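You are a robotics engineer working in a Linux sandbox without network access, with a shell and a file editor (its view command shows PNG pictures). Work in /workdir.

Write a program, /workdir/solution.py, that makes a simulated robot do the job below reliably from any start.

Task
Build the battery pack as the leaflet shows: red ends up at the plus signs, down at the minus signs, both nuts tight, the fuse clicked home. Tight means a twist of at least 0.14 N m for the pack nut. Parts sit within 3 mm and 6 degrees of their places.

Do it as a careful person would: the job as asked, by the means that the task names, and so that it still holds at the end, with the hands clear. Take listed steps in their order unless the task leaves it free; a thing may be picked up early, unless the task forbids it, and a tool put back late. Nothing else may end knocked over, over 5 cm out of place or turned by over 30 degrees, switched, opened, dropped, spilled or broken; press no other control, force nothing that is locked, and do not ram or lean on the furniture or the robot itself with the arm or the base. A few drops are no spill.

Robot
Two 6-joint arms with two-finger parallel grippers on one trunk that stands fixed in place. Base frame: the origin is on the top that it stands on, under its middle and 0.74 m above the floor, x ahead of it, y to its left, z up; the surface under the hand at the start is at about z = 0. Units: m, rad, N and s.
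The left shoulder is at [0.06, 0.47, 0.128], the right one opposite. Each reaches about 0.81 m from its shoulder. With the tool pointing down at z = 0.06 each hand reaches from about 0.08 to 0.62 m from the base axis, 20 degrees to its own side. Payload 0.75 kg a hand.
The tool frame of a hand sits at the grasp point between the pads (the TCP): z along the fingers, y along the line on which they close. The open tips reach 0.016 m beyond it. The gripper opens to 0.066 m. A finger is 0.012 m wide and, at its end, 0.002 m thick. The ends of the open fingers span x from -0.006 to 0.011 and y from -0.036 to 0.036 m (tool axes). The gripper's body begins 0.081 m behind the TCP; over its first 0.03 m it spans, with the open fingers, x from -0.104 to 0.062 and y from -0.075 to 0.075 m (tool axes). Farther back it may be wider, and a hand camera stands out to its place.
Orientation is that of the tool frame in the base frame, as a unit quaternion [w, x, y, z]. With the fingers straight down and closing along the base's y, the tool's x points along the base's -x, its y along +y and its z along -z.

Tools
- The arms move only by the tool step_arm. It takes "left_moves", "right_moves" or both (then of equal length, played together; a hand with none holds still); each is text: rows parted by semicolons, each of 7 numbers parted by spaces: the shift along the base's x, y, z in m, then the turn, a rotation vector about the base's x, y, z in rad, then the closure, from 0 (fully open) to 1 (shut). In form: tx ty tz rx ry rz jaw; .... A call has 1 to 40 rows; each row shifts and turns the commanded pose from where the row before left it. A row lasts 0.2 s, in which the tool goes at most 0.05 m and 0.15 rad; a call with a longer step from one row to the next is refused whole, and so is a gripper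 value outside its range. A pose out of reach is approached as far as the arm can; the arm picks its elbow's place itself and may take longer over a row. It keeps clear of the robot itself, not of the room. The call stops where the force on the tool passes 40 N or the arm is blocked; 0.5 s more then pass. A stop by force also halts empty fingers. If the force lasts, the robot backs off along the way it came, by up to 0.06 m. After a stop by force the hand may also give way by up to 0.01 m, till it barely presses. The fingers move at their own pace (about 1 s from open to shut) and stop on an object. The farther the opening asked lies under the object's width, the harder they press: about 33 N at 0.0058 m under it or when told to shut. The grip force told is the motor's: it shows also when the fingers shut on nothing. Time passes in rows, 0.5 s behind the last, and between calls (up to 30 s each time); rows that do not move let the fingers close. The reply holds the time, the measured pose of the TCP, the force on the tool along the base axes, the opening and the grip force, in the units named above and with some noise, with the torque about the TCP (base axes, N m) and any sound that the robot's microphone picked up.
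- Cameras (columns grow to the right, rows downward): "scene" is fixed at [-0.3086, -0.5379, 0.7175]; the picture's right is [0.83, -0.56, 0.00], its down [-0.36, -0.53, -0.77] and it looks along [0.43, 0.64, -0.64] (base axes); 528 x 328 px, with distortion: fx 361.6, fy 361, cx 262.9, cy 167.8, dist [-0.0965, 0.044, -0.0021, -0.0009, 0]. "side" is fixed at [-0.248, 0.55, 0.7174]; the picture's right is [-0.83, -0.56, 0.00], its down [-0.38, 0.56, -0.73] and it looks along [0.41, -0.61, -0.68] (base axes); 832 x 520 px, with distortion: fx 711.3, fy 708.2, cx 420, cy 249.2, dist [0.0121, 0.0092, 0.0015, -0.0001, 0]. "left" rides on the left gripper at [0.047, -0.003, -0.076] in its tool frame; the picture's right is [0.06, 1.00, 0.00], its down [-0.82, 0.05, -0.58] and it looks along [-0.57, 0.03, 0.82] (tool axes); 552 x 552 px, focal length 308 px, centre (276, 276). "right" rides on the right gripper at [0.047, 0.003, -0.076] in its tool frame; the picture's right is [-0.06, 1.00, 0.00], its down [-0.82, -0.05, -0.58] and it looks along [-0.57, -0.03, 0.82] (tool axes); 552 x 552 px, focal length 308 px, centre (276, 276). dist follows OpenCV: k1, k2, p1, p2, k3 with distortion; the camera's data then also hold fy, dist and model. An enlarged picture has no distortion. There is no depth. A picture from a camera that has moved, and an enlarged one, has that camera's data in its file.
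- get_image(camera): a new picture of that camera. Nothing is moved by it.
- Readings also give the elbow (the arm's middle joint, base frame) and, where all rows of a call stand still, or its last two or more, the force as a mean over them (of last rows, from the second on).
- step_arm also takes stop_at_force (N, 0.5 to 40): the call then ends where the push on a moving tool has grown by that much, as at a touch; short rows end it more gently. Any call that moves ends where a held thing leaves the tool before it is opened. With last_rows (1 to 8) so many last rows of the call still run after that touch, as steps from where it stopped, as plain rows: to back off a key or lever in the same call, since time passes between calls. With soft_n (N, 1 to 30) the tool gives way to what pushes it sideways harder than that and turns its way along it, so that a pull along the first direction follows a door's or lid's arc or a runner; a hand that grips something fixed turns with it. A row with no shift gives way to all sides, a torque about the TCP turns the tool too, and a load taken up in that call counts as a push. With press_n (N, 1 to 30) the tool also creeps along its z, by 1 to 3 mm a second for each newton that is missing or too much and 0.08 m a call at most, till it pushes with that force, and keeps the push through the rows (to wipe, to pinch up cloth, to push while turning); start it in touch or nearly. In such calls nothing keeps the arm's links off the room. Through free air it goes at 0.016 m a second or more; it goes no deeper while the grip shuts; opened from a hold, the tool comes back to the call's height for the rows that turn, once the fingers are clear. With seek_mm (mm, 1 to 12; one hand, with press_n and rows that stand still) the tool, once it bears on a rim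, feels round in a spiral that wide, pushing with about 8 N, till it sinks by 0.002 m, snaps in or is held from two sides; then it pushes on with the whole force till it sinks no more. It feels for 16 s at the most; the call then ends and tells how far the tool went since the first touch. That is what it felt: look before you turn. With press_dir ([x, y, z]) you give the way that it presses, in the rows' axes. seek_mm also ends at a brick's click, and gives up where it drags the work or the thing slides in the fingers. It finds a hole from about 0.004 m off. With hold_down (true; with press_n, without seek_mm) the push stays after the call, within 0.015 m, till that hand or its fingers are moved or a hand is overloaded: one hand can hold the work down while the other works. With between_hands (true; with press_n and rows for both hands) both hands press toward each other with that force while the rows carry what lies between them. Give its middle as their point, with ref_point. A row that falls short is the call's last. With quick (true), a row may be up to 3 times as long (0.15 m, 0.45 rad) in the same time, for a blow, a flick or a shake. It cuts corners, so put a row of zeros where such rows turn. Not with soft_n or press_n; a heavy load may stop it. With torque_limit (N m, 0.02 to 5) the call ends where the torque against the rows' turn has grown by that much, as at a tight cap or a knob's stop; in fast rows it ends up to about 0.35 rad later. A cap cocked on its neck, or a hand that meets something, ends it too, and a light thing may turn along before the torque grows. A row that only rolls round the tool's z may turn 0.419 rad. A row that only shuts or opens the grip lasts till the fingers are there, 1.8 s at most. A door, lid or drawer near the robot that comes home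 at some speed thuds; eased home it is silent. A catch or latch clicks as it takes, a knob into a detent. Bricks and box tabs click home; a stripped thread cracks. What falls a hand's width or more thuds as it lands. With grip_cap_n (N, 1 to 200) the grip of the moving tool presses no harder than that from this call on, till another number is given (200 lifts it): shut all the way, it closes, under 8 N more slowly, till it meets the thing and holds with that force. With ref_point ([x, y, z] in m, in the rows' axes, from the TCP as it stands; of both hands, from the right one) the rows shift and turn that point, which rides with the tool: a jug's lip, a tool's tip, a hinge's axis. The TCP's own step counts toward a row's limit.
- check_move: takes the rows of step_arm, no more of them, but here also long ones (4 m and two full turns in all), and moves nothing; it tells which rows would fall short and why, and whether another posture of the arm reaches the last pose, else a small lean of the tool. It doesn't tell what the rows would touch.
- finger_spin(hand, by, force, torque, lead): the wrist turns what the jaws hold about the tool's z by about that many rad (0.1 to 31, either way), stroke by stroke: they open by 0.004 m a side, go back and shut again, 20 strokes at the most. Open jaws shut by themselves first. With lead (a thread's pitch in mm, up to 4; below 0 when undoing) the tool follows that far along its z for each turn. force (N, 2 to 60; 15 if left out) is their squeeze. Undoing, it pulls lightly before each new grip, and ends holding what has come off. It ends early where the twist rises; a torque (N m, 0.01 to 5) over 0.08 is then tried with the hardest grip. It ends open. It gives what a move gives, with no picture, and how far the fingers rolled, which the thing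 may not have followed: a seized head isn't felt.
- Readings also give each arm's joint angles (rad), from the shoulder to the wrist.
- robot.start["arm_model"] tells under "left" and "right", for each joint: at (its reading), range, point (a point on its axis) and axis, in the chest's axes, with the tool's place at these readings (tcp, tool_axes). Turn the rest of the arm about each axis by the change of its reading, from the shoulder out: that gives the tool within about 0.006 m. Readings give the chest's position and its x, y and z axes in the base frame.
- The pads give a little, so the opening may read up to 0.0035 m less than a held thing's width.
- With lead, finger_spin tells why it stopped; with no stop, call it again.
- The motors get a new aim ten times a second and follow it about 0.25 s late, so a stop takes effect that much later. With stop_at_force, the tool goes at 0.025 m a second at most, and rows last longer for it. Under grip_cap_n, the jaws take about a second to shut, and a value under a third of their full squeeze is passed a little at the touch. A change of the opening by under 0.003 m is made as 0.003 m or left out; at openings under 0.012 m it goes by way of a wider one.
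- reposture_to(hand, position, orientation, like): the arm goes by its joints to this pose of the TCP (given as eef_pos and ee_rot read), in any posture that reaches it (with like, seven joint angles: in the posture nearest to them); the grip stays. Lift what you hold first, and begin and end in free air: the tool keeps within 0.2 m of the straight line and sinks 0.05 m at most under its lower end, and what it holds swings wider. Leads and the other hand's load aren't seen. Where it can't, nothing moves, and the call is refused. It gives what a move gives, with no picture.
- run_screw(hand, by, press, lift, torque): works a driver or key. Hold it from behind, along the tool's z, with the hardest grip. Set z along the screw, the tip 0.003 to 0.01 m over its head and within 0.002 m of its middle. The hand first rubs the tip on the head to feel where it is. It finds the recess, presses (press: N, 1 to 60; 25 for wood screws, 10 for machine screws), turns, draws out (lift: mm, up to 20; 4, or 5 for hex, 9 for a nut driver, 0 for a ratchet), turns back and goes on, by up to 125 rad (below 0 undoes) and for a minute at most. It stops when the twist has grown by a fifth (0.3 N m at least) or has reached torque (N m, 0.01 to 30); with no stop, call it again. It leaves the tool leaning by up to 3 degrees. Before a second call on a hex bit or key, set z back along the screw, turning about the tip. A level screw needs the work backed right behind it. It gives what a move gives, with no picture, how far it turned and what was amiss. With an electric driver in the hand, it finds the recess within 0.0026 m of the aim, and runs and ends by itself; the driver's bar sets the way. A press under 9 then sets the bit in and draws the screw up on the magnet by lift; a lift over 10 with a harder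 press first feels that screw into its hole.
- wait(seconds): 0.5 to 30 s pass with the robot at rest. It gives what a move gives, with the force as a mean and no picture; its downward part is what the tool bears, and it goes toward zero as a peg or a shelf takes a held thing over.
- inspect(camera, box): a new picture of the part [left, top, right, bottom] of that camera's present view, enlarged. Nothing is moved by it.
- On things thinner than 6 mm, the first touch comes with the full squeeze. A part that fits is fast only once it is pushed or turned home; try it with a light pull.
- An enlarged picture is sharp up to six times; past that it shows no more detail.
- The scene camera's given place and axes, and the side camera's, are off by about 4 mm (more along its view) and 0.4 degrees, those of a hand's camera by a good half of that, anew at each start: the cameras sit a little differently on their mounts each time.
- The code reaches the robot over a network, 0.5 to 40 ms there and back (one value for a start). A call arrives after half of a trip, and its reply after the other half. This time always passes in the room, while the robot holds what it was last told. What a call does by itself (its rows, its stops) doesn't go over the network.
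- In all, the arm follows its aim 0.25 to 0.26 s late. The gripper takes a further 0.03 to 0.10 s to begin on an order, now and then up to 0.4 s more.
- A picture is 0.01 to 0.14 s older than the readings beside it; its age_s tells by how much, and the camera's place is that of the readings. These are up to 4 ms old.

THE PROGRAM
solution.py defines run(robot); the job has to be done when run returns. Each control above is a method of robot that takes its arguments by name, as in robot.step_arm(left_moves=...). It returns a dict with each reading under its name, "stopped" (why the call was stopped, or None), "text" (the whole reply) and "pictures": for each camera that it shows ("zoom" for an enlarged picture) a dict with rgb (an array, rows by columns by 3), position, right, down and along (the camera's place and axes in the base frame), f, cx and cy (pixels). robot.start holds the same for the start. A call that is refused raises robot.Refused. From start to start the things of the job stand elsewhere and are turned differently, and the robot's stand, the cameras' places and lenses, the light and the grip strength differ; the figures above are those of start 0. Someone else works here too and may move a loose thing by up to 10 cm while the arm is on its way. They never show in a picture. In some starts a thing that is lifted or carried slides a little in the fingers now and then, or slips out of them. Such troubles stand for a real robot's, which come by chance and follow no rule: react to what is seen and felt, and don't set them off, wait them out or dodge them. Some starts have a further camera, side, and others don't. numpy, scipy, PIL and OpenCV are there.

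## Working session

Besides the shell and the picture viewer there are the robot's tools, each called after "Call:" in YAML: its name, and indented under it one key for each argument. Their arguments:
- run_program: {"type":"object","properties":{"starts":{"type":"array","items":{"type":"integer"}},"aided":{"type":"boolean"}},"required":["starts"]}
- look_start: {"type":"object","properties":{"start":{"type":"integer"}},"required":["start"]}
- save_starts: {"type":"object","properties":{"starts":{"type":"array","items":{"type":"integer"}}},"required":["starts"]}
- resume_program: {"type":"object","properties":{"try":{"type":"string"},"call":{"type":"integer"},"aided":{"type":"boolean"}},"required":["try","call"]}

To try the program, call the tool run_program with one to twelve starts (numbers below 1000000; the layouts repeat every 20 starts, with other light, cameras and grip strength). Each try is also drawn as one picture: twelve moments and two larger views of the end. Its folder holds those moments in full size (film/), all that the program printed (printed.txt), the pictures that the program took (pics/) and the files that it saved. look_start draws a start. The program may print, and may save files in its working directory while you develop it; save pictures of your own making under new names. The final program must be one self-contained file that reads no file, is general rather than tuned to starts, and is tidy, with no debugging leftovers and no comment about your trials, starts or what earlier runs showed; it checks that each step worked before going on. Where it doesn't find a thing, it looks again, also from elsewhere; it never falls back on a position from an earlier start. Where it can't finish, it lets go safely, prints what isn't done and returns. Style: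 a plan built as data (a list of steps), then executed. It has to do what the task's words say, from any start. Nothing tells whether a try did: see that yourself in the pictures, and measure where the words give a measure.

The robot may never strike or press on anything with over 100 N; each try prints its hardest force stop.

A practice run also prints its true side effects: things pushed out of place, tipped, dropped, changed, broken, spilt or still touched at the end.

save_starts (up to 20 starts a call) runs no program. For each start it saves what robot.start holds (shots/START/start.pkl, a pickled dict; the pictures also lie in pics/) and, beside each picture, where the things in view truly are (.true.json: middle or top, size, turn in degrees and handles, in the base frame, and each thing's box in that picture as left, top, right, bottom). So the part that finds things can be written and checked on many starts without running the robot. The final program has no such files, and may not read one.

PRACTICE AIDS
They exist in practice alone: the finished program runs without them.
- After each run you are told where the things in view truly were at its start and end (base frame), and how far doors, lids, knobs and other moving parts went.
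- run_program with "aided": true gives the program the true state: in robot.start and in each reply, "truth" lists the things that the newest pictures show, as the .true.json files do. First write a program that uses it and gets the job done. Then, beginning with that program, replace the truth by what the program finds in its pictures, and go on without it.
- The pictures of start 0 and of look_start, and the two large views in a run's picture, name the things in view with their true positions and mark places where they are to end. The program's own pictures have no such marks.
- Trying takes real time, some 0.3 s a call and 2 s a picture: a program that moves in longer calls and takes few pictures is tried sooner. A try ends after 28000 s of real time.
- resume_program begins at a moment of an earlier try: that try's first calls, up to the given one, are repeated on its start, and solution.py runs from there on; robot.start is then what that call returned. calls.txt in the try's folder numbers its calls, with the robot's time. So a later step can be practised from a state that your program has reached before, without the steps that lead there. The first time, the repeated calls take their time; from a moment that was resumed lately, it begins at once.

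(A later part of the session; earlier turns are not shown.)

```bash
cd /workdir/dev; cat src/f_parts.py src/g_scene.py
```

```text
# ---------------------------------------------------------------- the parts (mm, each in its own frame)

SOCKETS = [(x, y) for y in (12, -12) for x in (0, -24, 24)]
POSTS = [(-52, 0), (52, 0)]
ON_SIDE, ON_FACE, OVER = rot(90 * DEG * EY), rot(90 * DEG * EX), rot(180 * DEG * EX)

# Colours as ranges of hue (degrees) with the least saturation.
HUES = {"red": (-22, 14, 0.3), "orange": (14, 38, 0.3), "yellow": (36, 64, 0.3), "blue": (203, 250, 0.38)}


def is_plus(x, y):
    return (x == 0) == (y > 0)


def post_end(x, y, start):
    return Rod(x, y, (start, 92.2), 2.47, ANY, (), 1), disc(x, y, 93.6, 1.56, ANY, 1)


def holder_shape():
    pieces = [bevelled((-62, 62), (-30, 30), (0, 8), 1.6, DARK, foot=False)]
    for x, y in SOCKETS:
        rim, paint, side = *((RED_RIM, RED) if is_plus(x, y) else (BLUE_RIM, BLUE)), np.sign(y)
        label = [(x + dx, 26.33 * side, z) for dx, z in ((-9.25, 9.85), (9.25, 9.85), (9.25, 25.9), (-9.25, 25.9))]
        pieces += [Rod(x, y, (6, 26.7), 12.1), disc(x, y, 28, 12.18, rim, 3), disc(x, y, 26.8, 9.2, minus(rim), 3),
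                   polygon(label, paint, 4, side * EY)]
    for x, y in POSTS:
        pieces += [Rod(x, y, (20, 74), 3.4, ANY, (), 3), *post_end(x, y, 76)]
    return Shape(*pieces, box((-36, 36), (-26, -24.5), (6, 27.9)), box((-36, 36), (24.5, 26), (6, 27.9)))


def cell_shape():
    return Shape(Rod(0, 0, (-31.35, 9.3), 9.1, GREEN, (0,)), Rod(0, 0, (9.3, 31.15), 9.1, RED, (1,)), band(9.3, 9.1, RED),
                 disc(0, 0, 31.85, 6.98, minus(RED)), disc(0, 0, -32.5, 6.83, minus(GREEN)))


def plate_shape():
    strips = [patch((x - 5.2, x + 5.2), (-18.2, 18.2), 0.2, NOT_BLUE) for x in (-24, 0, 24)]
    dots = [disc(x, y, 0.4, 2.84, YELLOW) for x, y in SOCKETS]
    holes = [disc(x, y, z, 2.8, NOT_BLUE, 1) for x, y in POSTS for z in (0, -3.2)]
    cups = [box((-36, 36), (-24, 24), (-9.5, -3.2)), *(disc(x, y, -9.5, 11.9, ANY, 3, -EZ) for x, y in SOCKETS)]
    return Shape(box((-62, 62), (-27, 27), (-3.2, 0), BLUE), *cups, *strips, *dots, *holes)


def board_shape():
    chips = [box((x - 5, x + 5), (y - 4, y + 4), (0, 2), NOT_GREEN, 2) for x in (-29, 29) for y in (-11, 11)]
    eyelets = [piece for x, y in POSTS
               for piece in (Rod(x, y, (-4, -2), 7.1), disc(x, y, 0, 2.97, ANY, 1),
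                             disc(x, y, -4, 7.1, RED_RIM, 1), disc(x, y, -4, 3.6, minus(RED_RIM), 2))]
    sockets = box((-11.55, 11.55), (-13.65, -4.35), (0, 9), NOT_GREEN, 2), box((-7.5, 7.5), (9, 17), (0, 9), YELLOW, 2)
    return Shape(box((-62, 62), (-21, 21), (-2, 0), GREEN, glossy_back=True), *sockets, *chips, *eyelets)


def nut_shape():
    bores = [disc(0, 0, z, radius, (-1, 0.3, 0.3), 0.8) for z, radius in ((0, 2.76), (-12.9, 3.4))]
    return Shape(Rod(0, 0, (-10.1, 0), 9.62, RED, gap=1.5), Rod(0, 0, (-12.9, -10.1), 6, ANY, (0,), 1.5), *bores)


def fuse_shape():
    blades = [polygon([(x + dx, y, z) for dx, z in ((-2.66, -12), (2.66, -12), (2.66, -19.8), (-2.66, -19.8))], ANY, 0.8,
                      np.sign(y) * EY, 0.65) for x in (-4.7, 4.7) for y in (-0.4, 0.4)]
    body = bevelled((-9.45, 9.45), (-2.5, 2.5), (-12, 0), 0.75, ORANGE, 1)
    return Shape(body, box((-7.3, 7.3), (-0.4, 0.4), (-19.8, -12)), *blades)


def tray_shape(x, y, *fittings):
    rims = [box(xs, ys, (0, 9)) for side in (-1, 1)
            for xs, ys in (((side * x, side * (x - 3)), (-y, y)), ((-x, x), (side * y, side * (y - 3))))]
    return Shape(box((-x, x), (-y, y), (0, 4)), *rims, *fittings, patch((-x, x), (-y, y), 9.2, WHITE, 6))


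def leaflet_shape():
    face = [(0, -210, 0), (178, -210, 256), (178, 210, 256), (0, 210, 0)]
    return Shape(Solid(face + [(193, -210, 0), (193, 210, 0)]), polygon(np.array(face) - (0.5, 0, 0), WHITE, 10))


def lying(z, matrix=np.eye(3), turns=1, arc=360, middle=0):
    """The poses in which a thing rests at a height (mm), at so many turns about the vertical."""
    yaws = middle + arc * ((np.arange(turns) + 0.5) / turns - 0.5)
    return [pose((0, 0, z * MM), rot(yaw * DEG * EZ) @ matrix) for yaw in yaws]


class Grasp:
    """A way to hold a thing (mm).

    From so far off, the fingers pass point along approach, by depth, and close on width, or on up to more than that.
    """

    def __init__(self, point, approach, closing, depth, width, gap, middle=PAD_MIDDLE / MM, cost=0.0,
                 off=STAND_OFF / MM, more=2):
        across = np.cross(closing, approach)
        self.pose = pose((np.array(point) + approach * (depth - TIP / MM) - across * middle) * MM,
                         np.c_[across, closing, approach])
        self.depth, self.width, self.widest, self.cost = depth * MM, width * MM, (width + more) * MM, cost
        self.opening, self.stand_off = min(OPENING, (width + 2 * gap) * MM), off * MM


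def around(count):
    return [rot(2 * np.pi * k / count * EZ) for k in range(count)]


def grasps_over_end(z, way, *how):
    return [Grasp((0, 0, z), way * EZ, spin @ EY, *how) for spin in around(24)]


def grasps_from_side(places, *how, spins=12, cost=2):
    """Round a rod from its side, at places given as (z, lean)."""
    return [Grasp((0, 0, z), spin @ about_y(lean * DEG) @ EX, way * spin @ EY, *how, cost=cost + abs(lean) / 30)
            for z, lean in places for spin in around(spins) for way in (1, -1)]


def grasps_across(places, depth, gap, approach=-EZ, **options):
    """Square or leaning, either way round, at places given as (point, closing axis, width); the first is the best."""
    return [Grasp(point, rot(lean * DEG * closing) @ approach, way * closing, depth, width, gap,
                  cost=0.3 * rank + abs(lean) / 8, **options)
            for rank, (point, closing, width) in enumerate(places) for way in (1, -1) for lean in (0, 20, -20, 35, -35)]


class Kind:
    """What a kind of thing looks like, how it lies and how it is held.

    It is sought where its colours show at mark, within reach of that, in each of its rests; it may be rise higher or
    lower than such a rest and lean by so many degrees. Once it has fallen, it may also lie in one of its falls, or
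    show one of its backs, which are kinds with other colours.
    Turned about its z by a turn over folds it is the same.
    """

    def __init__(self, name, shape, rests, count=1, colours="", mark=(0, 0, 0), reach=0, rise=1.0, lean=0.2, folds=1,
                 grasps=(), falls=(), backs=()):
        self.name, self.shape, self.rests, self.count, self.colours = name, shape, rests, count, colours.split()
        self.mark, self.reach, self.spread = np.array(mark) * MM, reach * MM, (30, 30, rise, lean, lean, 20)
        self.turns, self.grasps = [pose(matrix=spin) for spin in around(folds)], grasps
        self.falls, self.backs = list(falls), list(backs)
        self.skin, self.round, self.wide = shape.skin(4 * MM) if grasps else None, folds > 2, shape.radius > 0.05

    def at_rest(self, T):
        """A pose turned about the thing's middle, so that it stands or lies level on the nearest of its sides."""
        up = max(np.vstack([np.eye(3), -np.eye(3)]) if not self.round else (EZ, -EZ, unit(T[2, :3] * (1, 1, 0))),
                 key=lambda side: side @ T[2, :3])
        middle = pose(apply(T, self.shape.middle))
        return middle @ pose(matrix=swing(T[:3, :3] @ up, EZ)) @ inv(middle) @ T

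    def joined(self, part, T):
        """This kind with a part fixed to it; a wide part, which covers it, is from then on what it is found by."""
        whole = copy.copy(self)
        whole.shape = Shape(*self.shape.pieces, Placed(part.shape, T, part.wide))
        if part.wide:
            whole.colours, whole.mark, whole.reach = part.colours, apply(T, part.mark), part.reach
        return whole


LEAFLET = Kind("leaflet", leaflet_shape(), [lying(0, turns=9, arc=36)])
CELL_TRAY = Kind("cell tray", tray_shape(80, 85, *(Rod(x, y, (4, 18), 12.5) for x in (-35, 35) for y in (-50, 0, 50))),
                 [lying(0, turns=15, arc=75)])
LID_TRAY = Kind("lid tray", tray_shape(105, 90, box((-79, -69), (-62, -38), (4, 12)),
                                       *(box((-28, 3), (y - 2.5, y + 2.5), (4, 16)) for y in (-35, 35))),
                [lying(0, turns=15, arc=75)])
HOLDER = Kind("holder", holder_shape(), [lying(0, turns=36)], 1, "red blue", (0, 0, 25), 30, 0.7,
              grasps=[Grasp((way * x, 0, 26), -EZ, way * EY, 12, 52, 7, cost=cost, off=75)
                      for way in (1, -1) for x, cost in ((18, 0), (-24, 0.5))])
CELL = Kind("cell", cell_shape(), [lying(35), lying(11, ON_SIDE, 24), lying(33, OVER)], 6, "red", (0, 0, 20), 12, 2.5, 3, 24,
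            [*grasps_over_end(32.5, -1, 13, 18, 5, 2), *grasps_over_end(-32.5, 1, 13, 18, 5, 2),
             *grasps_from_side(((-12, 0), (12, 0), (-24, 0), (24, 0), (-16, -30), (16, 30)), 5, 18, 5),
             *grasps_from_side(((-14, 0), (14, 0)), 3, 18, 3, spins=36, cost=4)])
PLATE = Kind("plate", plate_shape(), [lying(14, turns=24, arc=180)], 1, "blue", (0, 0, 0), 40, 2.5, 3, 2,
             grasps_across([((x, 0, 0), EY, 54) for x in (0, -20, 20)], 6.5, 6)
             + grasps_across([((x, 0, -9.3), EY, 47.8) for x in (-24, 24)], 5, 7, EZ, more=8), [lying(2, OVER, 24, 180)])
BOARD_BACK = Kind("board", board_shape(), mark=(0, 0, -4), reach=8,
                  rests=[lying(z, about_y(lean * DEG) @ OVER, 72) for z, lean in ((10, 0), (12, 10), (20, 20))])
BOARD = Kind("board", board_shape(), [lying(14, turns=36)], 1, "yellow", (0, 13, 7), 8, 5, 8,
             grasps=grasps_across([((0, 1.7, 9), EY, 30.7), ((0, -9, 9), EX, 23.1), ((0, 13, 9), EX, 15)], 7, 5)
             + grasps_across([((x, 0, -2), EY, 42) for x in (-32, 32)], 5, 6, EZ),
             backs=[BOARD_BACK])
NUT = Kind("nut", nut_shape(), [lying(16)], 2, "red", (0, 0, -5), 8, 2.5, 12, 24,
           [*grasps_over_end(0, -1, 8, 20, 4, 0), *grasps_over_end(-10.1, 1, 6, 20, 4, 0),
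            *grasps_from_side(((-6, -25), (-5.5, -38)), 4, 20, 4)],
           [lying(11.5, ON_SIDE, 18), lying(2, OVER), lying(15, rot(38 * DEG * EY), 8)])
FUSE = Kind("fuse", fuse_shape(), [lying(24, turns=18, arc=180)], 1, "orange", (0, 0, -6), 6, 1.5, 1.5, 2,
            grasps_across([((0, 0, 0), EY, 5)], 8, 5)
            + [Grasp((0, 2.5 * side, -8), unit(slope * EZ - side * EY), way * EX, 4, 18.9, 4, cost=cost)
               for side in (1, -1) for way in (1, -1) for slope, cost in ((0.3, 2), (0, 2.5))]
            + [Grasp((9.45 * side, 0, -6), -side * EX, way * EY, 7, 5, 5, cost=3) for side in (1, -1) for way in (1, -1)],
            [lying(4.5, ON_FACE, 24), lying(11.5, ON_SIDE, 24)])
WHITE_THINGS, LOOSE = (LEAFLET, LID_TRAY, CELL_TRAY), (CELL, BOARD, PLATE, NUT, FUSE)
FIXTURES = Shape(Rod(0, 0, (0, 45), 58), Rod(0, 0, (45, 115), 42),
                 Solid([(x + dx, dy, z) for x, z in ((0, 110), (-300, 500)) for dx in (-30, 30) for dy in (-25, 25)]),
                 *(Rod(60, y, zs, radius) for y in (-470, 470) for zs, radius in (((0, 15), 108), ((15, 190), 70))))
# ---------------------------------------------------------------- finding the things

SEEN, PLAINLY_SEEN = 0.5, 0.8
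ROUGH, FALLEN = (30, 30, 20, 4, 4, 20), (30, 30, 3, 14, 14, 20)
# The heights of the table, of the holder's sockets and of the pack's top.
DECKS = (0.0, 0.026, 0.076)


class Thing:
    """A thing, where it was last seen (pose), whether it is still taken to be there (sure), and if it may have fallen."""

    def __init__(self, kind):
        self.kind, self.pose, self.sure, self.fallen = kind, None, False, False

    def __str__(self):
        return self.kind.name

    @property
    def shape(self):
        return self.kind.shape

    @property
    def corners(self):
        return apply(self.pose, self.shape.corners)

    def hides(self, points, view):
        return self.sure and self.shape.hides(*(apply(inv(self.pose), some) for some in (points, view.camera[:3, 3]))).all()

    def way_to(self, T):
        return 0.1 if self.pose is None else norm((self.pose - T)[:3, 3])


def on_table(points):
    return (np.abs(points[..., 1]) < 0.55) & (points[..., 0] > -0.25) & (points[..., 0] < 0.62)


def between_eyelets(view, z):
    """The middles between small bright rings on a level that lie as far apart as the posts, the plainest first (pixels)."""
    grid = np.dstack(np.meshgrid(np.arange(-0.15, 0.6, MM), np.arange(-0.5, 0.5, MM), z))
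    red, radius = view.sample(view.project(grid))[..., 0], np.hypot(*np.mgrid[-10:11, -10:11])
    zones = radius < 2, np.abs(radius - 4.8) < 1.2, np.abs(radius - 9) < 1
    hole, ring, ground = (cv2.filter2D(red, -1, zone / zone.sum()) for zone in zones)
    score = np.minimum(ring - ground, 1.5 * (ring - hole))
    peaks = (score >= cv2.dilate(score, np.ones((9, 9)))) & (score > 38)
    places = grid[peaks][np.argsort(-score[peaks])]
    pairs = itertools.combinations(places[view.shows(places)][:4], 2)
    return [view.project((a + b) / 2) for a, b in pairs if 0.09 < norm(a - b) < 0.125]


def spots(view, kind, deck=0.0):
    """Where on a deck the kind's colours show together, the largest patches first (pixels); without colours, its eyelets."""
    if not kind.colours:
        return between_eyelets(view, deck + 0.014)
    size = kind.reach * view.scale(view.on_level(view.centre * (1, 0.5), 0))
    masks = [view.mask(*HUES[colour]) for colour in kind.colours]
    mass = np.min([cv2.GaussianBlur(mask, (0, 0), max(0.4 * size, 1.0)) for mask in masks], axis=0)
    peaks = np.argwhere((mass >= cv2.dilate(mass, np.ones((5, 5)))) & (mass > 0.2 / len(masks) ** 2))
    peaks = peaks[np.argsort(-mass[tuple(peaks.T)])][:, ::-1].astype(float)
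    places = view.on_level(peaks, deck + (apply(kind.rests[0][0], kind.mark)[2] if kind.reach > 0.02 else 0.01))
    margin = 0.005 * np.array([EX, -EX, EY, -EY, 0 * EX]) * (kind.reach < 0.02)
    chosen = []
    for pixel in peaks[np.all([view.shows(places + step) for step in margin], axis=0) & on_table(places)]:
        if all(norm(pixel - other) > size for other in chosen):
            chosen.append(pixel)
    return chosen


def tint(view, kind, T):
    """The share of a small part's body, round its mark, that shows the kind's colour."""
    core = kind.skin[np.linalg.norm(kind.skin - kind.mark, axis=1) < 1.6 * kind.reach]
    columns, rows = np.clip(view.project(apply(T, 0.4 * kind.mark + 0.6 * core)).round(), 0, view.size - 1).astype(int).T
    return float(view.mask(*HUES[kind.colours[0]])[rows, columns].mean())


def refine(view, shape, guesses, reach, spread, axes=np.eye(3)):
    """The best fit of a shape that lies within reach of one of the guessed poses, square to the axes' z."""
    fits = []
    for T in snap(view, shape, guesses, reach, axes[:, 2])[:2]:
        wide = np.clip(0.003 * view.scale(T[:3, 3]), 4, 14)
        fits.append((fit(view, shape, T, spread, reaches=(*np.geomspace(wide, 2, 5), 2), axes=axes), T))
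    found, T = max(fits, key=lambda pair: pair[0].merit, default=(Fit(guesses[0]), None))
    if min(spread[3:5]) >= 4 and found.share > 0.2:
        found = polish(view, shape, found, spread, T, [spread[3] * share for share in (1.0, 0.45, 0.2)])
    return found


def identify(view, kind, pixel, spread, deck=0.0):
    """The best fit of a kind of thing whose colours show at this pixel.

    A fallen one is also tried end for end, and is taken to lie level where its lean is too slight to be seen.
    """
    fits = []
    for rest in kind.rests + kind.falls * (spread is FALLEN):
        marks = [apply(T, kind.mark) for T in rest]
        guesses = [shifted(T, view.on_level(pixel, deck + mark[2]) - mark) for T, mark in zip(rest, marks)]
        fits.append(refine(view, kind.shape, guesses, kind.reach, spread))
    found = best_of(fits)
    if 0.3 < found.merit < PLAINLY_SEEN:
        found = best_of([found, refine(view, kind.shape, [found.pose], kind.reach, spread)])
    if spread is FALLEN and found.merit > 0.3:
        flipped = found.pose @ pose(kind.mark, about_y(np.pi)) @ pose(-kind.mark)
        found = max(found, *fits, refine(view, kind.shape, [flipped], 0.003, spread), key=lambda one: one.evidence)
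        even = kind.at_rest(found.pose)
        if kind.shape.radius * norm(gap_between(even, found.pose)[3:]) < 0.0035:
            found.pose = refine(view, kind.shape, [even], 0.003, (*spread[:3], 0.5, 0.5, 20)).pose
    return found if found.count > 25 else Fit(found.pose)


def spot_holder(view):
    """The best fit of the holder anywhere in a picture whose camera's pose is only roughly known."""
    return best_of(identify(view, HOLDER, pixel, ROUGH) for pixel in spots(view, HOLDER)[:4])


def centre_leaflet(views, T):
    """Slide the leaflet to where all pictures show its foot against the table, since its ruled lines pass for its sides."""
    ys, profile = np.arange(-0.45, 0.451, 0.005), 0
    for view in views:
        points = apply(T, [[(x, y, z) for y in ys] for x, z in ((-0.012, 0), (0.004, 0.006), (0.008, 0.012))])
        table, *face = view.sample(view.project(points), 1.5) @ WHITE
        profile += view.shows(points[0]) * np.clip(np.max(face, axis=0) / (table + 1) - 1.2, -0.2, 0.2)
    return T @ pose((0, max(ys[42:-42], key=lambda y: np.sum(profile[np.abs(ys - y) < 0.21]) - 5 * abs(y)), 0))


def find_white(views, kind):
    """The best fit of a large white thing, tried where the table looks whitest."""
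    fits = []
    grid = np.array([(x, y, 0) for x in np.arange(0.05, 0.6, 0.03) for y in np.arange(-0.36, 0.37, 0.03)])
    for view in views:
        if kind is LEAFLET:
            places = [(x, y, 0) for x in np.arange(0.25, 0.56, 0.075) for y in np.arange(-0.2, 0.21, 0.1)]
        else:
            whiteness = view.sample(view.project(grid)[None], 18.0)[0] @ WHITE
            places = [grid[np.argmax(whiteness * view.shows(grid))]]
        guesses = [shifted(T, place) for place in places for T in kind.rests[0][1::3]]
        guesses = [T for T in guesses if view.exposure(kind.shape, T) > 0.3]
        for T in snap(view, kind.shape, guesses, 0.07)[:2] if guesses else ():
            turned = [T @ flat(0, 0, 0, turn * DEG) for turn in range(-8, 9, 2)]
            fits.append(refine(view, kind.shape, turned, 0.015, kind.spread))
    found = max(fits, key=lambda found: found.share * np.sqrt(found.count), default=Fit(np.eye(4)))
    if kind is LEAFLET:
        found.pose = centre_leaflet(views, found.pose)
    return found


class Scene:
    """What is known of the things on the table.

    Anything unknown lies below floor; misses lists (kind, place) wherever a near look did not find a thing,
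    and filled the holder's seats that have got their part.
    """

    def __init__(self):
        self.things = [Thing(kind) for kind in (*WHITE_THINGS, HOLDER, *LOOSE) for _ in range(kind.count)]
        self.holder, self.floor, self.misses, self.filled = self.all(HOLDER)[0], 0.1, [], []

    def all(self, kind):
        return [thing for thing in self.things if thing.kind is kind]

    def found(self, kind):
        return [thing for thing in self.all(kind) if thing.sure]

    def built_in(self, kind, T):
        """Tells if what is seen at a pose is a part that already sits in the holder."""
        return any(seat.kind is kind and norm((self.holder.pose @ seat.pose - T)[:3, 3]) < 0.016 for seat in self.filled)

    def cover(self, *without):
        return [(FIXTURES, np.eye(4))] + [(thing.shape, thing.pose) for thing in self.things if thing.sure
                                          and thing not in without and thing.kind not in (CELL_TRAY, LID_TRAY)]

    def distance(self, points, without=(), floor=True):
        """How far each point is from the table and the things on it."""
        distance = np.minimum(points[:, 2] - self.floor if floor else np.inf, FIXTURES.distance(points))
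        for thing in self.things:
            if thing not in without and thing.pose is not None:
                distance = np.minimum(distance, thing.shape.distance(apply(inv(thing.pose), points)))
        return distance

    def find_white_things(self, views):
        for kind in WHITE_THINGS:
            cover = [(thing.shape, thing.pose) for thing in self.things if thing.sure and thing.kind is not kind]
            found, (thing,) = find_white([view.behind(cover) for view in views], kind), self.all(kind)
            trace("  white", kind.name, found.share, found.count, found.pose[:3, 3] / MM, yaw_of(found.pose) / DEG)  #dev
            if found.merit > SEEN:
                thing.pose, thing.sure = found.pose, True

    def likeliest(self, views, kind, spread, tried):
        """The best fit of a kind wherever its colours show and no known thing accounts for that: (merit, pose)."""
        fits = [(0, np.eye(4))]
        taken = [apply(thing.pose, kind.mark) for thing in self.found(kind)]
        looks, decks = ([kind, *kind.backs], DECKS) if spread is FALLEN else ([kind], DECKS[:1])
        for look, deck, view in itertools.product(looks, decks, views):
            free = view.behind(self.cover())
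            pixels = [pixel for pixel in spots(free, look, deck)
                      if not deck or self.holder.hides(view.on_level([pixel], deck - 0.004), view)]
            for pixel in pixels[:kind.count + 3]:
                key = (look, view, spread, deck, *pixel)
                if key not in tried:
                    tried[key] = identify(free, look, pixel, spread, deck)
                    trace("  try", kind.name, spread is FALLEN, deck, pixel, tried[key].merit, tried[key].count, tried[key].pose[:3, 3] / MM, tried[key].pose[2, 2])  #dev
                T = tried[key].pose
                if self.built_in(kind, T) or any(norm((apply(T, kind.mark) - mark)[:2]) < 0.012 for mark in taken):
                    continue
                doubts = sum(of is kind and norm(T[:2, 3] - place) < 0.012 for of, place in self.misses)
                colour = 0.4 * (tint(view, kind, T) - 0.65) if kind is FUSE else 0.0
                trace("  try tint", colour / 0.4 + 0.65)  #dev
                fits.append((tried[key].merit + colour - min(0.15 * doubts, 0.22), T))
                if fits[-1][0] > PLAINLY_SEEN:
                    return fits[-1]
        return max(fits, key=lambda pair: pair[0])

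    def search(self, views, kind, wanted=False):
        """Look for the missing things of a kind; a wanted one that is not where it was last seen may have fallen."""
        tried = {}
        while missing := [thing for thing in self.all(kind) if not thing.sure]:
            merit, T = self.likeliest(views, kind, kind.spread, tried)
            thing = min(missing, key=lambda one: one.way_to(T))
            if thing.fallen or wanted and (merit < SEEN or thing.way_to(T) > 0.008):
                merit, T = max((merit + 0.03, T), self.likeliest(views, kind, FALLEN, tried), key=lambda pair: pair[0])
                merit, thing = merit - 0.03, min(missing, key=lambda one: one.way_to(T))
                thing.fallen = thing.fallen or merit >= SEEN
            if merit < SEEN:
                return
            thing.pose, thing.sure = T, True
            thing.merit = merit  #dev

    def look_again(self, view, thing):
        """The fit of a fallen thing in a picture from near by, at the nearest spot where it shows."""
        kind = thing.kind
        view = view.behind([(other.shape, other.pose) for other in self.found(kind) if other is not thing])
        deck = max(deck for deck in DECKS if deck <= max(0.0, thing.corners[:, 2].min() + 0.018))
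        sightings = []
        for look in (kind, *kind.backs):
            expected = view.project(apply(thing.pose, look.mark))
            pixels = sorted(spots(view, look, deck), key=lambda pixel: norm(pixel - expected))[:3]
            fits = (identify(view, look, pixel, FALLEN, deck) for pixel in pixels)
            sightings += itertools.islice((one for one in fits if one.merit > 0.45 and not self.built_in(kind, one.pose)), 1)
        return max(sightings, key=lambda found: found.evidence, default=None)
```

```bash
cd /workdir/dev; cat src/h_work.py; ls /workdir/shots | head -50
```

```text
# ---------------------------------------------------------------- travelling and looking

FITTED, OFFERED = (4, 4, 3, 0.3, 0.3, 0.3), (5, 5, 5, 3, 3, 3)
TRAVEL_ROOM, WIDE_ROOM = 0.006, 0.02
# Places to look from, for the left hand (the right one's are mirrored): position, yaw and pitch in degrees.
OVERVIEWS = [((0.25, 0.18, 0.3), 0, 0), ((0.07, 0.18, 0.3), 0, 0)]
SIDE_VIEWS = [((0.16, 0.27, 0.2), -70, 10), ((0.3, 0.27, 0.22), -110, 10), ((0.2, 0.04, 0.22), 60, 0),
              ((0.1, 0.1, 0.24), -130, 0), ((0.3, 0.36, 0.25), 0, 0), ((0.0, 0.22, 0.25), -150, 0)]
HOLDER_VIEWS = [((0.0, 0.12, 0.155), -90, 34), ((0.03, 0.07, 0.16), -126, 0), ((-0.06, 0.04, 0.16), -23, 0)]


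def backed(T, distance):
    return T @ pose((0, 0, -distance))


def raised(T, height):
    return shifted(T, height * EZ)


def level(T):
    return flat(*T[:2, 3], 0, yaw_of(T))


def looking(arm, position, yaw, pitch, origin=(0, 0, 0)):
    """A tool pose with the fingers down, leaning forward by pitch, mirrored for the right hand."""
    sign = arm.chain.sign
    return pose(np.array(position) * (1, sign, 1) + origin,
                about_z(sign * yaw * DEG) @ about_y(-pitch * DEG) @ fingers_down(0))


class Traveller(Body):
    """The robot with what it knows of the table: it finds clear ways and looks for things."""

    def __init__(self, robot):
        super().__init__(robot)
        self.scene, self.wanted = Scene(), None
        self.holder, self.mishaps, self.dice = self.scene.holder, 0, np.random.default_rng(0)

    def whim(self):
        """A chance cost that grows with each mishap, so that a step is not tried in the same way again and again."""
        return 0.4 * self.mishaps * self.dice.random()

    def room(self, arm, tool, width, without=(), load=None, apart=None):
        """The spare room round a hand at a tool pose, and round a load given as (thing, grip).

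        apart is the other hand as (tool pose, width); without it that hand is taken to be out of the way.
        """
        hand = Hand.at(width)
        points, needs = hand.skin, hand.room
        if load:
            points = np.vstack([points, apply(load[1], load[0].kind.skin)])
            needs, without = np.r_[needs, np.zeros(len(load[0].kind.skin))], (*without, load[0])
        points = apply(tool, points)
        distance = self.scene.distance(points, without)
        if apart:
            distance = np.minimum(distance, Hand.at(apart[1]).shape.distance(apply(inv(apart[0]), points)))
        return float(np.min(distance - needs))

    def room_to_carry(self, arm, tool):
        return self.room(arm, tool, arm.width, load=(arm.load, arm.grip))

    def room_at(self, arm, q, width):
        other, load = self.other(arm), (arm.load, arm.grip) if arm.load else None
        if not arm.chain.clears_trunk(q):
            return -0.01
        return self.room(arm, arm.chain.tool(q), width, load=load, apart=(other.tool, other.width))

    def routes(self, arm, goal):
        """Ways to some joint angles: direct, by way of higher places or the arm's resting place, and fingers first."""
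        yield [arm.sweep(goal)]
        for by_rest, height in itertools.product((0, 1), (0.1, 0.14, 0.18, 0.23, 0.3)):
            up, down = arm.rise(arm.joints, height), arm.rise(goal, height)
            stops = [up[-1], *[self.resting(arm)] * by_rest, down[-1]]
            paths = [up, *(arm.sweep(b, a) for a, b in zip(stops, stops[1:])), down[::-1]]
            yield [path for path in paths if np.abs(path[-1] - path[0]).max() > 0.004] or paths
        for distance in (0.04, 0.08, 0.12):
            if back := arm.line(backed(arm.chain.tool(goal), distance), goal):
                yield [arm.sweep(back[-1]), back[::-1]]

    def travel(self, arm, goal, opening=None, make_way=True):
        """Take a hand to a pose by a clear way, its empty fingers going to an opening; the other hand makes way."""
        q = arm.chain.solve(goal)
        if q is None:
            raise Blocked(f"the {arm.side} arm does not reach")
        other, width = self.other(arm), max(arm.width, opening or 0)
        if make_way and (norm((other.tool - goal)[:2, 3]) < 0.25 or other.tool[1, 3] * other.chain.sign < 0.08):
            self.rest(other)
        ends = [(arm.chain.tool(end), min(TRAVEL_ROOM, self.room_at(arm, end, width) - 0.001)) for end in (arm.joints, q)]

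        def needed(stop, most):
            tool = arm.chain.tool(stop)
            return min(most, *(room + 0.15 * max(0.0, norm((tool - T)[:3, 3]) - 0.02) for T, room in ends))

        for most in (WIDE_ROOM, TRAVEL_ROOM):
            for route in self.routes(arm, q):
                if all(self.room_at(arm, stop, width) >= needed(stop, most) for path in route for stop in path[1:]):
                    if opening:
                        arm.jaw = 1 - opening / OPENING
                    return self.follow({arm: route})
        raise Blocked(f"no way is clear for the {arm.side} hand")

    def resting(self, arm):
        return arm.chain.solve(looking(arm, (0.15, 0.28, 0.24), -40, 0))

    def rest(self, arm, make_way=True):
        """Take a hand to its resting place; where the other one is in its way, that one goes first."""
        if np.abs(arm.joints - self.resting(arm)).max() > 0.1:
            try:
                self.travel(arm, arm.chain.tool(self.resting(arm)), make_way=False)
            except Blocked:
                if not make_way:
                    raise
                self.rest(self.other(arm), False)
                self.rest(arm, False)

    def tour(self, places, arms):
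        """Pictures from each place that an arm can get to."""
        for place, arm in itertools.product(places, arms):
            try:
                self.travel(arm, looking(arm, *place), None if arm.load else OPENING)
            except Blocked:
                continue
            yield arm, self.view(arm)

    def sight_fingers(self, calibration, arm, view):
        edges, bare, along = finger_edges(arm.width), copy.copy(view), view.camera[:3, 2]
        bare.cover = []
        guesses = snap(bare, edges, [shifted(arm.tool, along * depth * MM) for depth in (-6, -3, 0, 3, 6)], 0.008, along)
        found = best_of(fit(bare, edges, T, (4, 4, 4, 0.3, 0.3, 0.3), arm.tool) for T in guesses)
        keep("fingers", bare, [(edges, found.pose)])  #dev
        if found.share > 0.8:
            calibration.add_fingers(arm, view, found)

    def calibrate(self):
        """Find the arms' true joint angles and cameras from pictures of their fingers and of the holder."""
        calibration, holder, found = Calibration(self.arms), self.holder, Fit(np.eye(4))
        for arm, view in self.tour(OVERVIEWS + SIDE_VIEWS, self.arms):
            if not calibration.has_fingers(arm):
                self.sight_fingers(calibration, arm, view)
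            found = found if found.merit > 0.7 else spot_holder(view)
            if found.merit > 0.7 and all(map(calibration.has_fingers, self.arms)):
                break
        else:
            raise Trouble("the holder or the fingers are not seen")
        holder.pose, holder.sure, misfit = level(found.pose), True, np.inf
        for arm in self.arms:
            reach = 0.05
            for place in HOLDER_VIEWS:
                self.travel(arm, looking(arm, *place, origin=holder.pose[:3, 3]))
                steps = reach * np.array([EX + EY, -EX - EY, EX - EY, EY - EX])
                view = self.view(arm, np.vstack([holder.corners + step for step in steps]))
                guesses = [holder.pose @ flat(0, 0, 0, turn * DEG) for turn in range(-8, 9, 4)]
                found = refine(view, holder.shape, guesses, reach, ROUGH)
                if found.merit < 0.7:
                    view = self.view(arm)
                    found = spot_holder(view)
                keep("calibrate", view, [(holder.shape, found.pose)])  #dev
                if found.merit < 0.65:
                    raise Trouble("the holder is not where it was")
                calibration.add(arm, view, found)
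                misfit, holder.pose, reach = calibration.solve(), calibration.thing, 0.02
                trace("  calibrate", arm.side, found.share, found.count, "misfit", misfit, arm.offsets / DEG, holder.pose[:2, 3] / MM)  #dev
        if misfit > 15:
            raise Trouble("the pictures of the holder disagree")

    def survey(self, *wanted):
        """Find all things anew; look on from other places while one of the wanted kinds is not found."""
        scene, held = self.scene, [arm.load for arm in self.arms]
        for thing in scene.things:
            thing.sure = thing in held or (thing.sure and thing.kind in WHITE_THINGS)
        views = [view for _, view in self.tour(OVERVIEWS, self.arms)]
        if not all(map(scene.found, WHITE_THINGS)):
            scene.find_white_things(views)
        others = self.tour(SIDE_VIEWS, self.arms[::-1])
        while views:
            for kind in (self.holder.kind, *LOOSE):
                scene.search(views, kind, kind is self.wanted)
            for view in views:  #dev
                keep("survey", view, [(t.shape, t.pose) for t in scene.things if t.sure])  #dev
            lacking = [kind for kind in wanted if len(scene.found(kind)) < len(scene.all(kind))]
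            if self.wanted: trace("  surveyed", [(t.sure, t.pose[:3, 3] / MM, t.pose[:3, 2]) for t in scene.all(self.wanted) if t.pose is not None][:2], truly(self, self.wanted.name))  #dev
            views = [view for _, view in itertools.islice(others, 1 if lacking or not self.holder.sure else 0)]
        if not self.holder.sure or not scene.found(LEAFLET):
            raise Trouble("the holder or the leaflet is not seen")
        scene.floor = 0.0

    def sight(self, arm, thing, view=None, reach=0.008, spread=None):
        """Measure from near by where a thing lies."""
        kind, last = thing.kind, level(thing.pose) if thing is self.holder else thing.pose
        view = view or self.view(arm, thing.corners)
        view = view.behind(self.scene.cover(thing if thing in self.scene.things else self.holder))
        turns = (0,) if kind.round else (0, -3, 3, -7, 7)
        guesses = [pose(last[:3, 3], about_z(turn * DEG) @ last[:3, :3]) for turn in turns]
        spread = spread or (kind.spread if thing in self.scene.things else FITTED)
        found = refine(view, kind.shape, guesses, reach, spread)
        if found.merit < 0.65:
            found = best_of([found, refine(view, kind.shape, [*guesses, found.pose], max(2 * reach, kind.reach), spread)])
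        trace("  sight", str(thing), found.share, found.count, "moved", gap_between(thing.pose, found.pose) * np.repeat([1e3, 57.3], 3), found.pose[:3, 3] / MM)  #dev
        keep("sight " + str(thing), view, [(kind.shape, found.pose)])  #dev
        self.note_sighting(thing, found if found.merit > 0.4 else None)

    def note_sighting(self, thing, found):
        thing.sure = found is not None
        if not thing.sure:
            self.scene.misses += [(thing.kind, thing.pose[:2, 3])] * (thing.kind in LOOSE)
            raise Trouble(f"the {thing} is not where it was")
        thing.pose = found.pose
        for holding in self.arms:
            if holding.load is thing:
                holding.grip = inv(holding.tool) @ found.pose

    def hover(self, arm, place, back=0.0):
        """Bring a hand, with its fingers down, to a place, or back from there on the side of its camera."""
        tools = [pose(place, fingers_down(yaw * DEG)) @ pose((back, 0, 0)) for yaw in range(0, 360, 30)]
        ways = [(norm(q - arm.joints) + 3 * self.whim(), tool) for tool in tools if (q := arm.chain.solve(tool)) is not None]
        for _, tool in sorted(ways, key=lambda way: way[0]):
            if self.room(arm, tool, OPENING) > TRAVEL_ROOM:
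                return self.travel(arm, tool, None if arm.load else OPENING)
        raise Blocked(f"the {arm.side} arm does not reach")

    def examine(self, thing):
        """See from near by how a thing lies that may have fallen."""
        middle = apply(thing.pose, thing.shape.middle)
        heights = (0.12, 0.16) if thing.kind.wide else (0.075, 0.13)
        for arm, height in itertools.product(sorted(self.arms, key=lambda arm: norm(arm.chain.shoulder - middle)), heights):
            with contextlib.suppress(Blocked):
                self.hover(arm, middle + height * EZ)
                break
        view = self.view(arm, middle + (thing.shape.radius + 0.025) * np.vstack([np.eye(3), -np.eye(3)]))
        found = self.scene.look_again(view, thing)
        keep("examine", view, [(thing.shape, (found or thing).pose)])  #dev
        trace("  examine", str(thing), found and found.merit, (found or thing).pose[:3, 3] / MM, (found or thing).pose[:3, 2], truly(self, str(thing)))  #dev
        self.note_sighting(thing, found)

    def sight_load(self, arm):
        """Measure how a thing sits in the fingers."""
        thing = arm.load
        view, tool = self.view(arm, thing.corners).behind(self.scene.cover(thing)), arm.tool
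        pinch, spread, axes = tool @ pose((0, 0, TIP - arm.grasp.depth / 2)), (2, 2, 0.5, 1.5, 1, 3), tool[:3, [2, 0, 1]]
        found = refine(view, thing.shape, [thing.pose], 0.002, spread, axes)
        if found.merit < 0.7:
            swung = [pinch @ pose(matrix=about_y(turn * DEG)) @ inv(pinch) @ thing.pose for turn in range(-30, 31, 5)]
            slid = refine(view, thing.shape, swung, 0.012, spread, axes)
            found = slid if slid.merit > found.merit + 0.12 else found
        trace("  in hand", str(thing), found.share, found.count, "off", (np.kron(np.eye(2), tool[:3, :3].T) @ gap_between(thing.pose, found.pose)) * np.repeat([1e3, 57.3], 3), arm.width)  #dev
        keep("in hand " + str(thing), view, [(thing.shape, found.pose)])  #dev
        if found.merit < 0.35:
            raise Trouble(f"the {thing} is not seen in the fingers")
        thing.pose, arm.grip = found.pose, inv(arm.tool) @ found.pose
0
1
10
11
12
13
14
15
16
17
18
19
2
3
4
5
6
7
8
9
```

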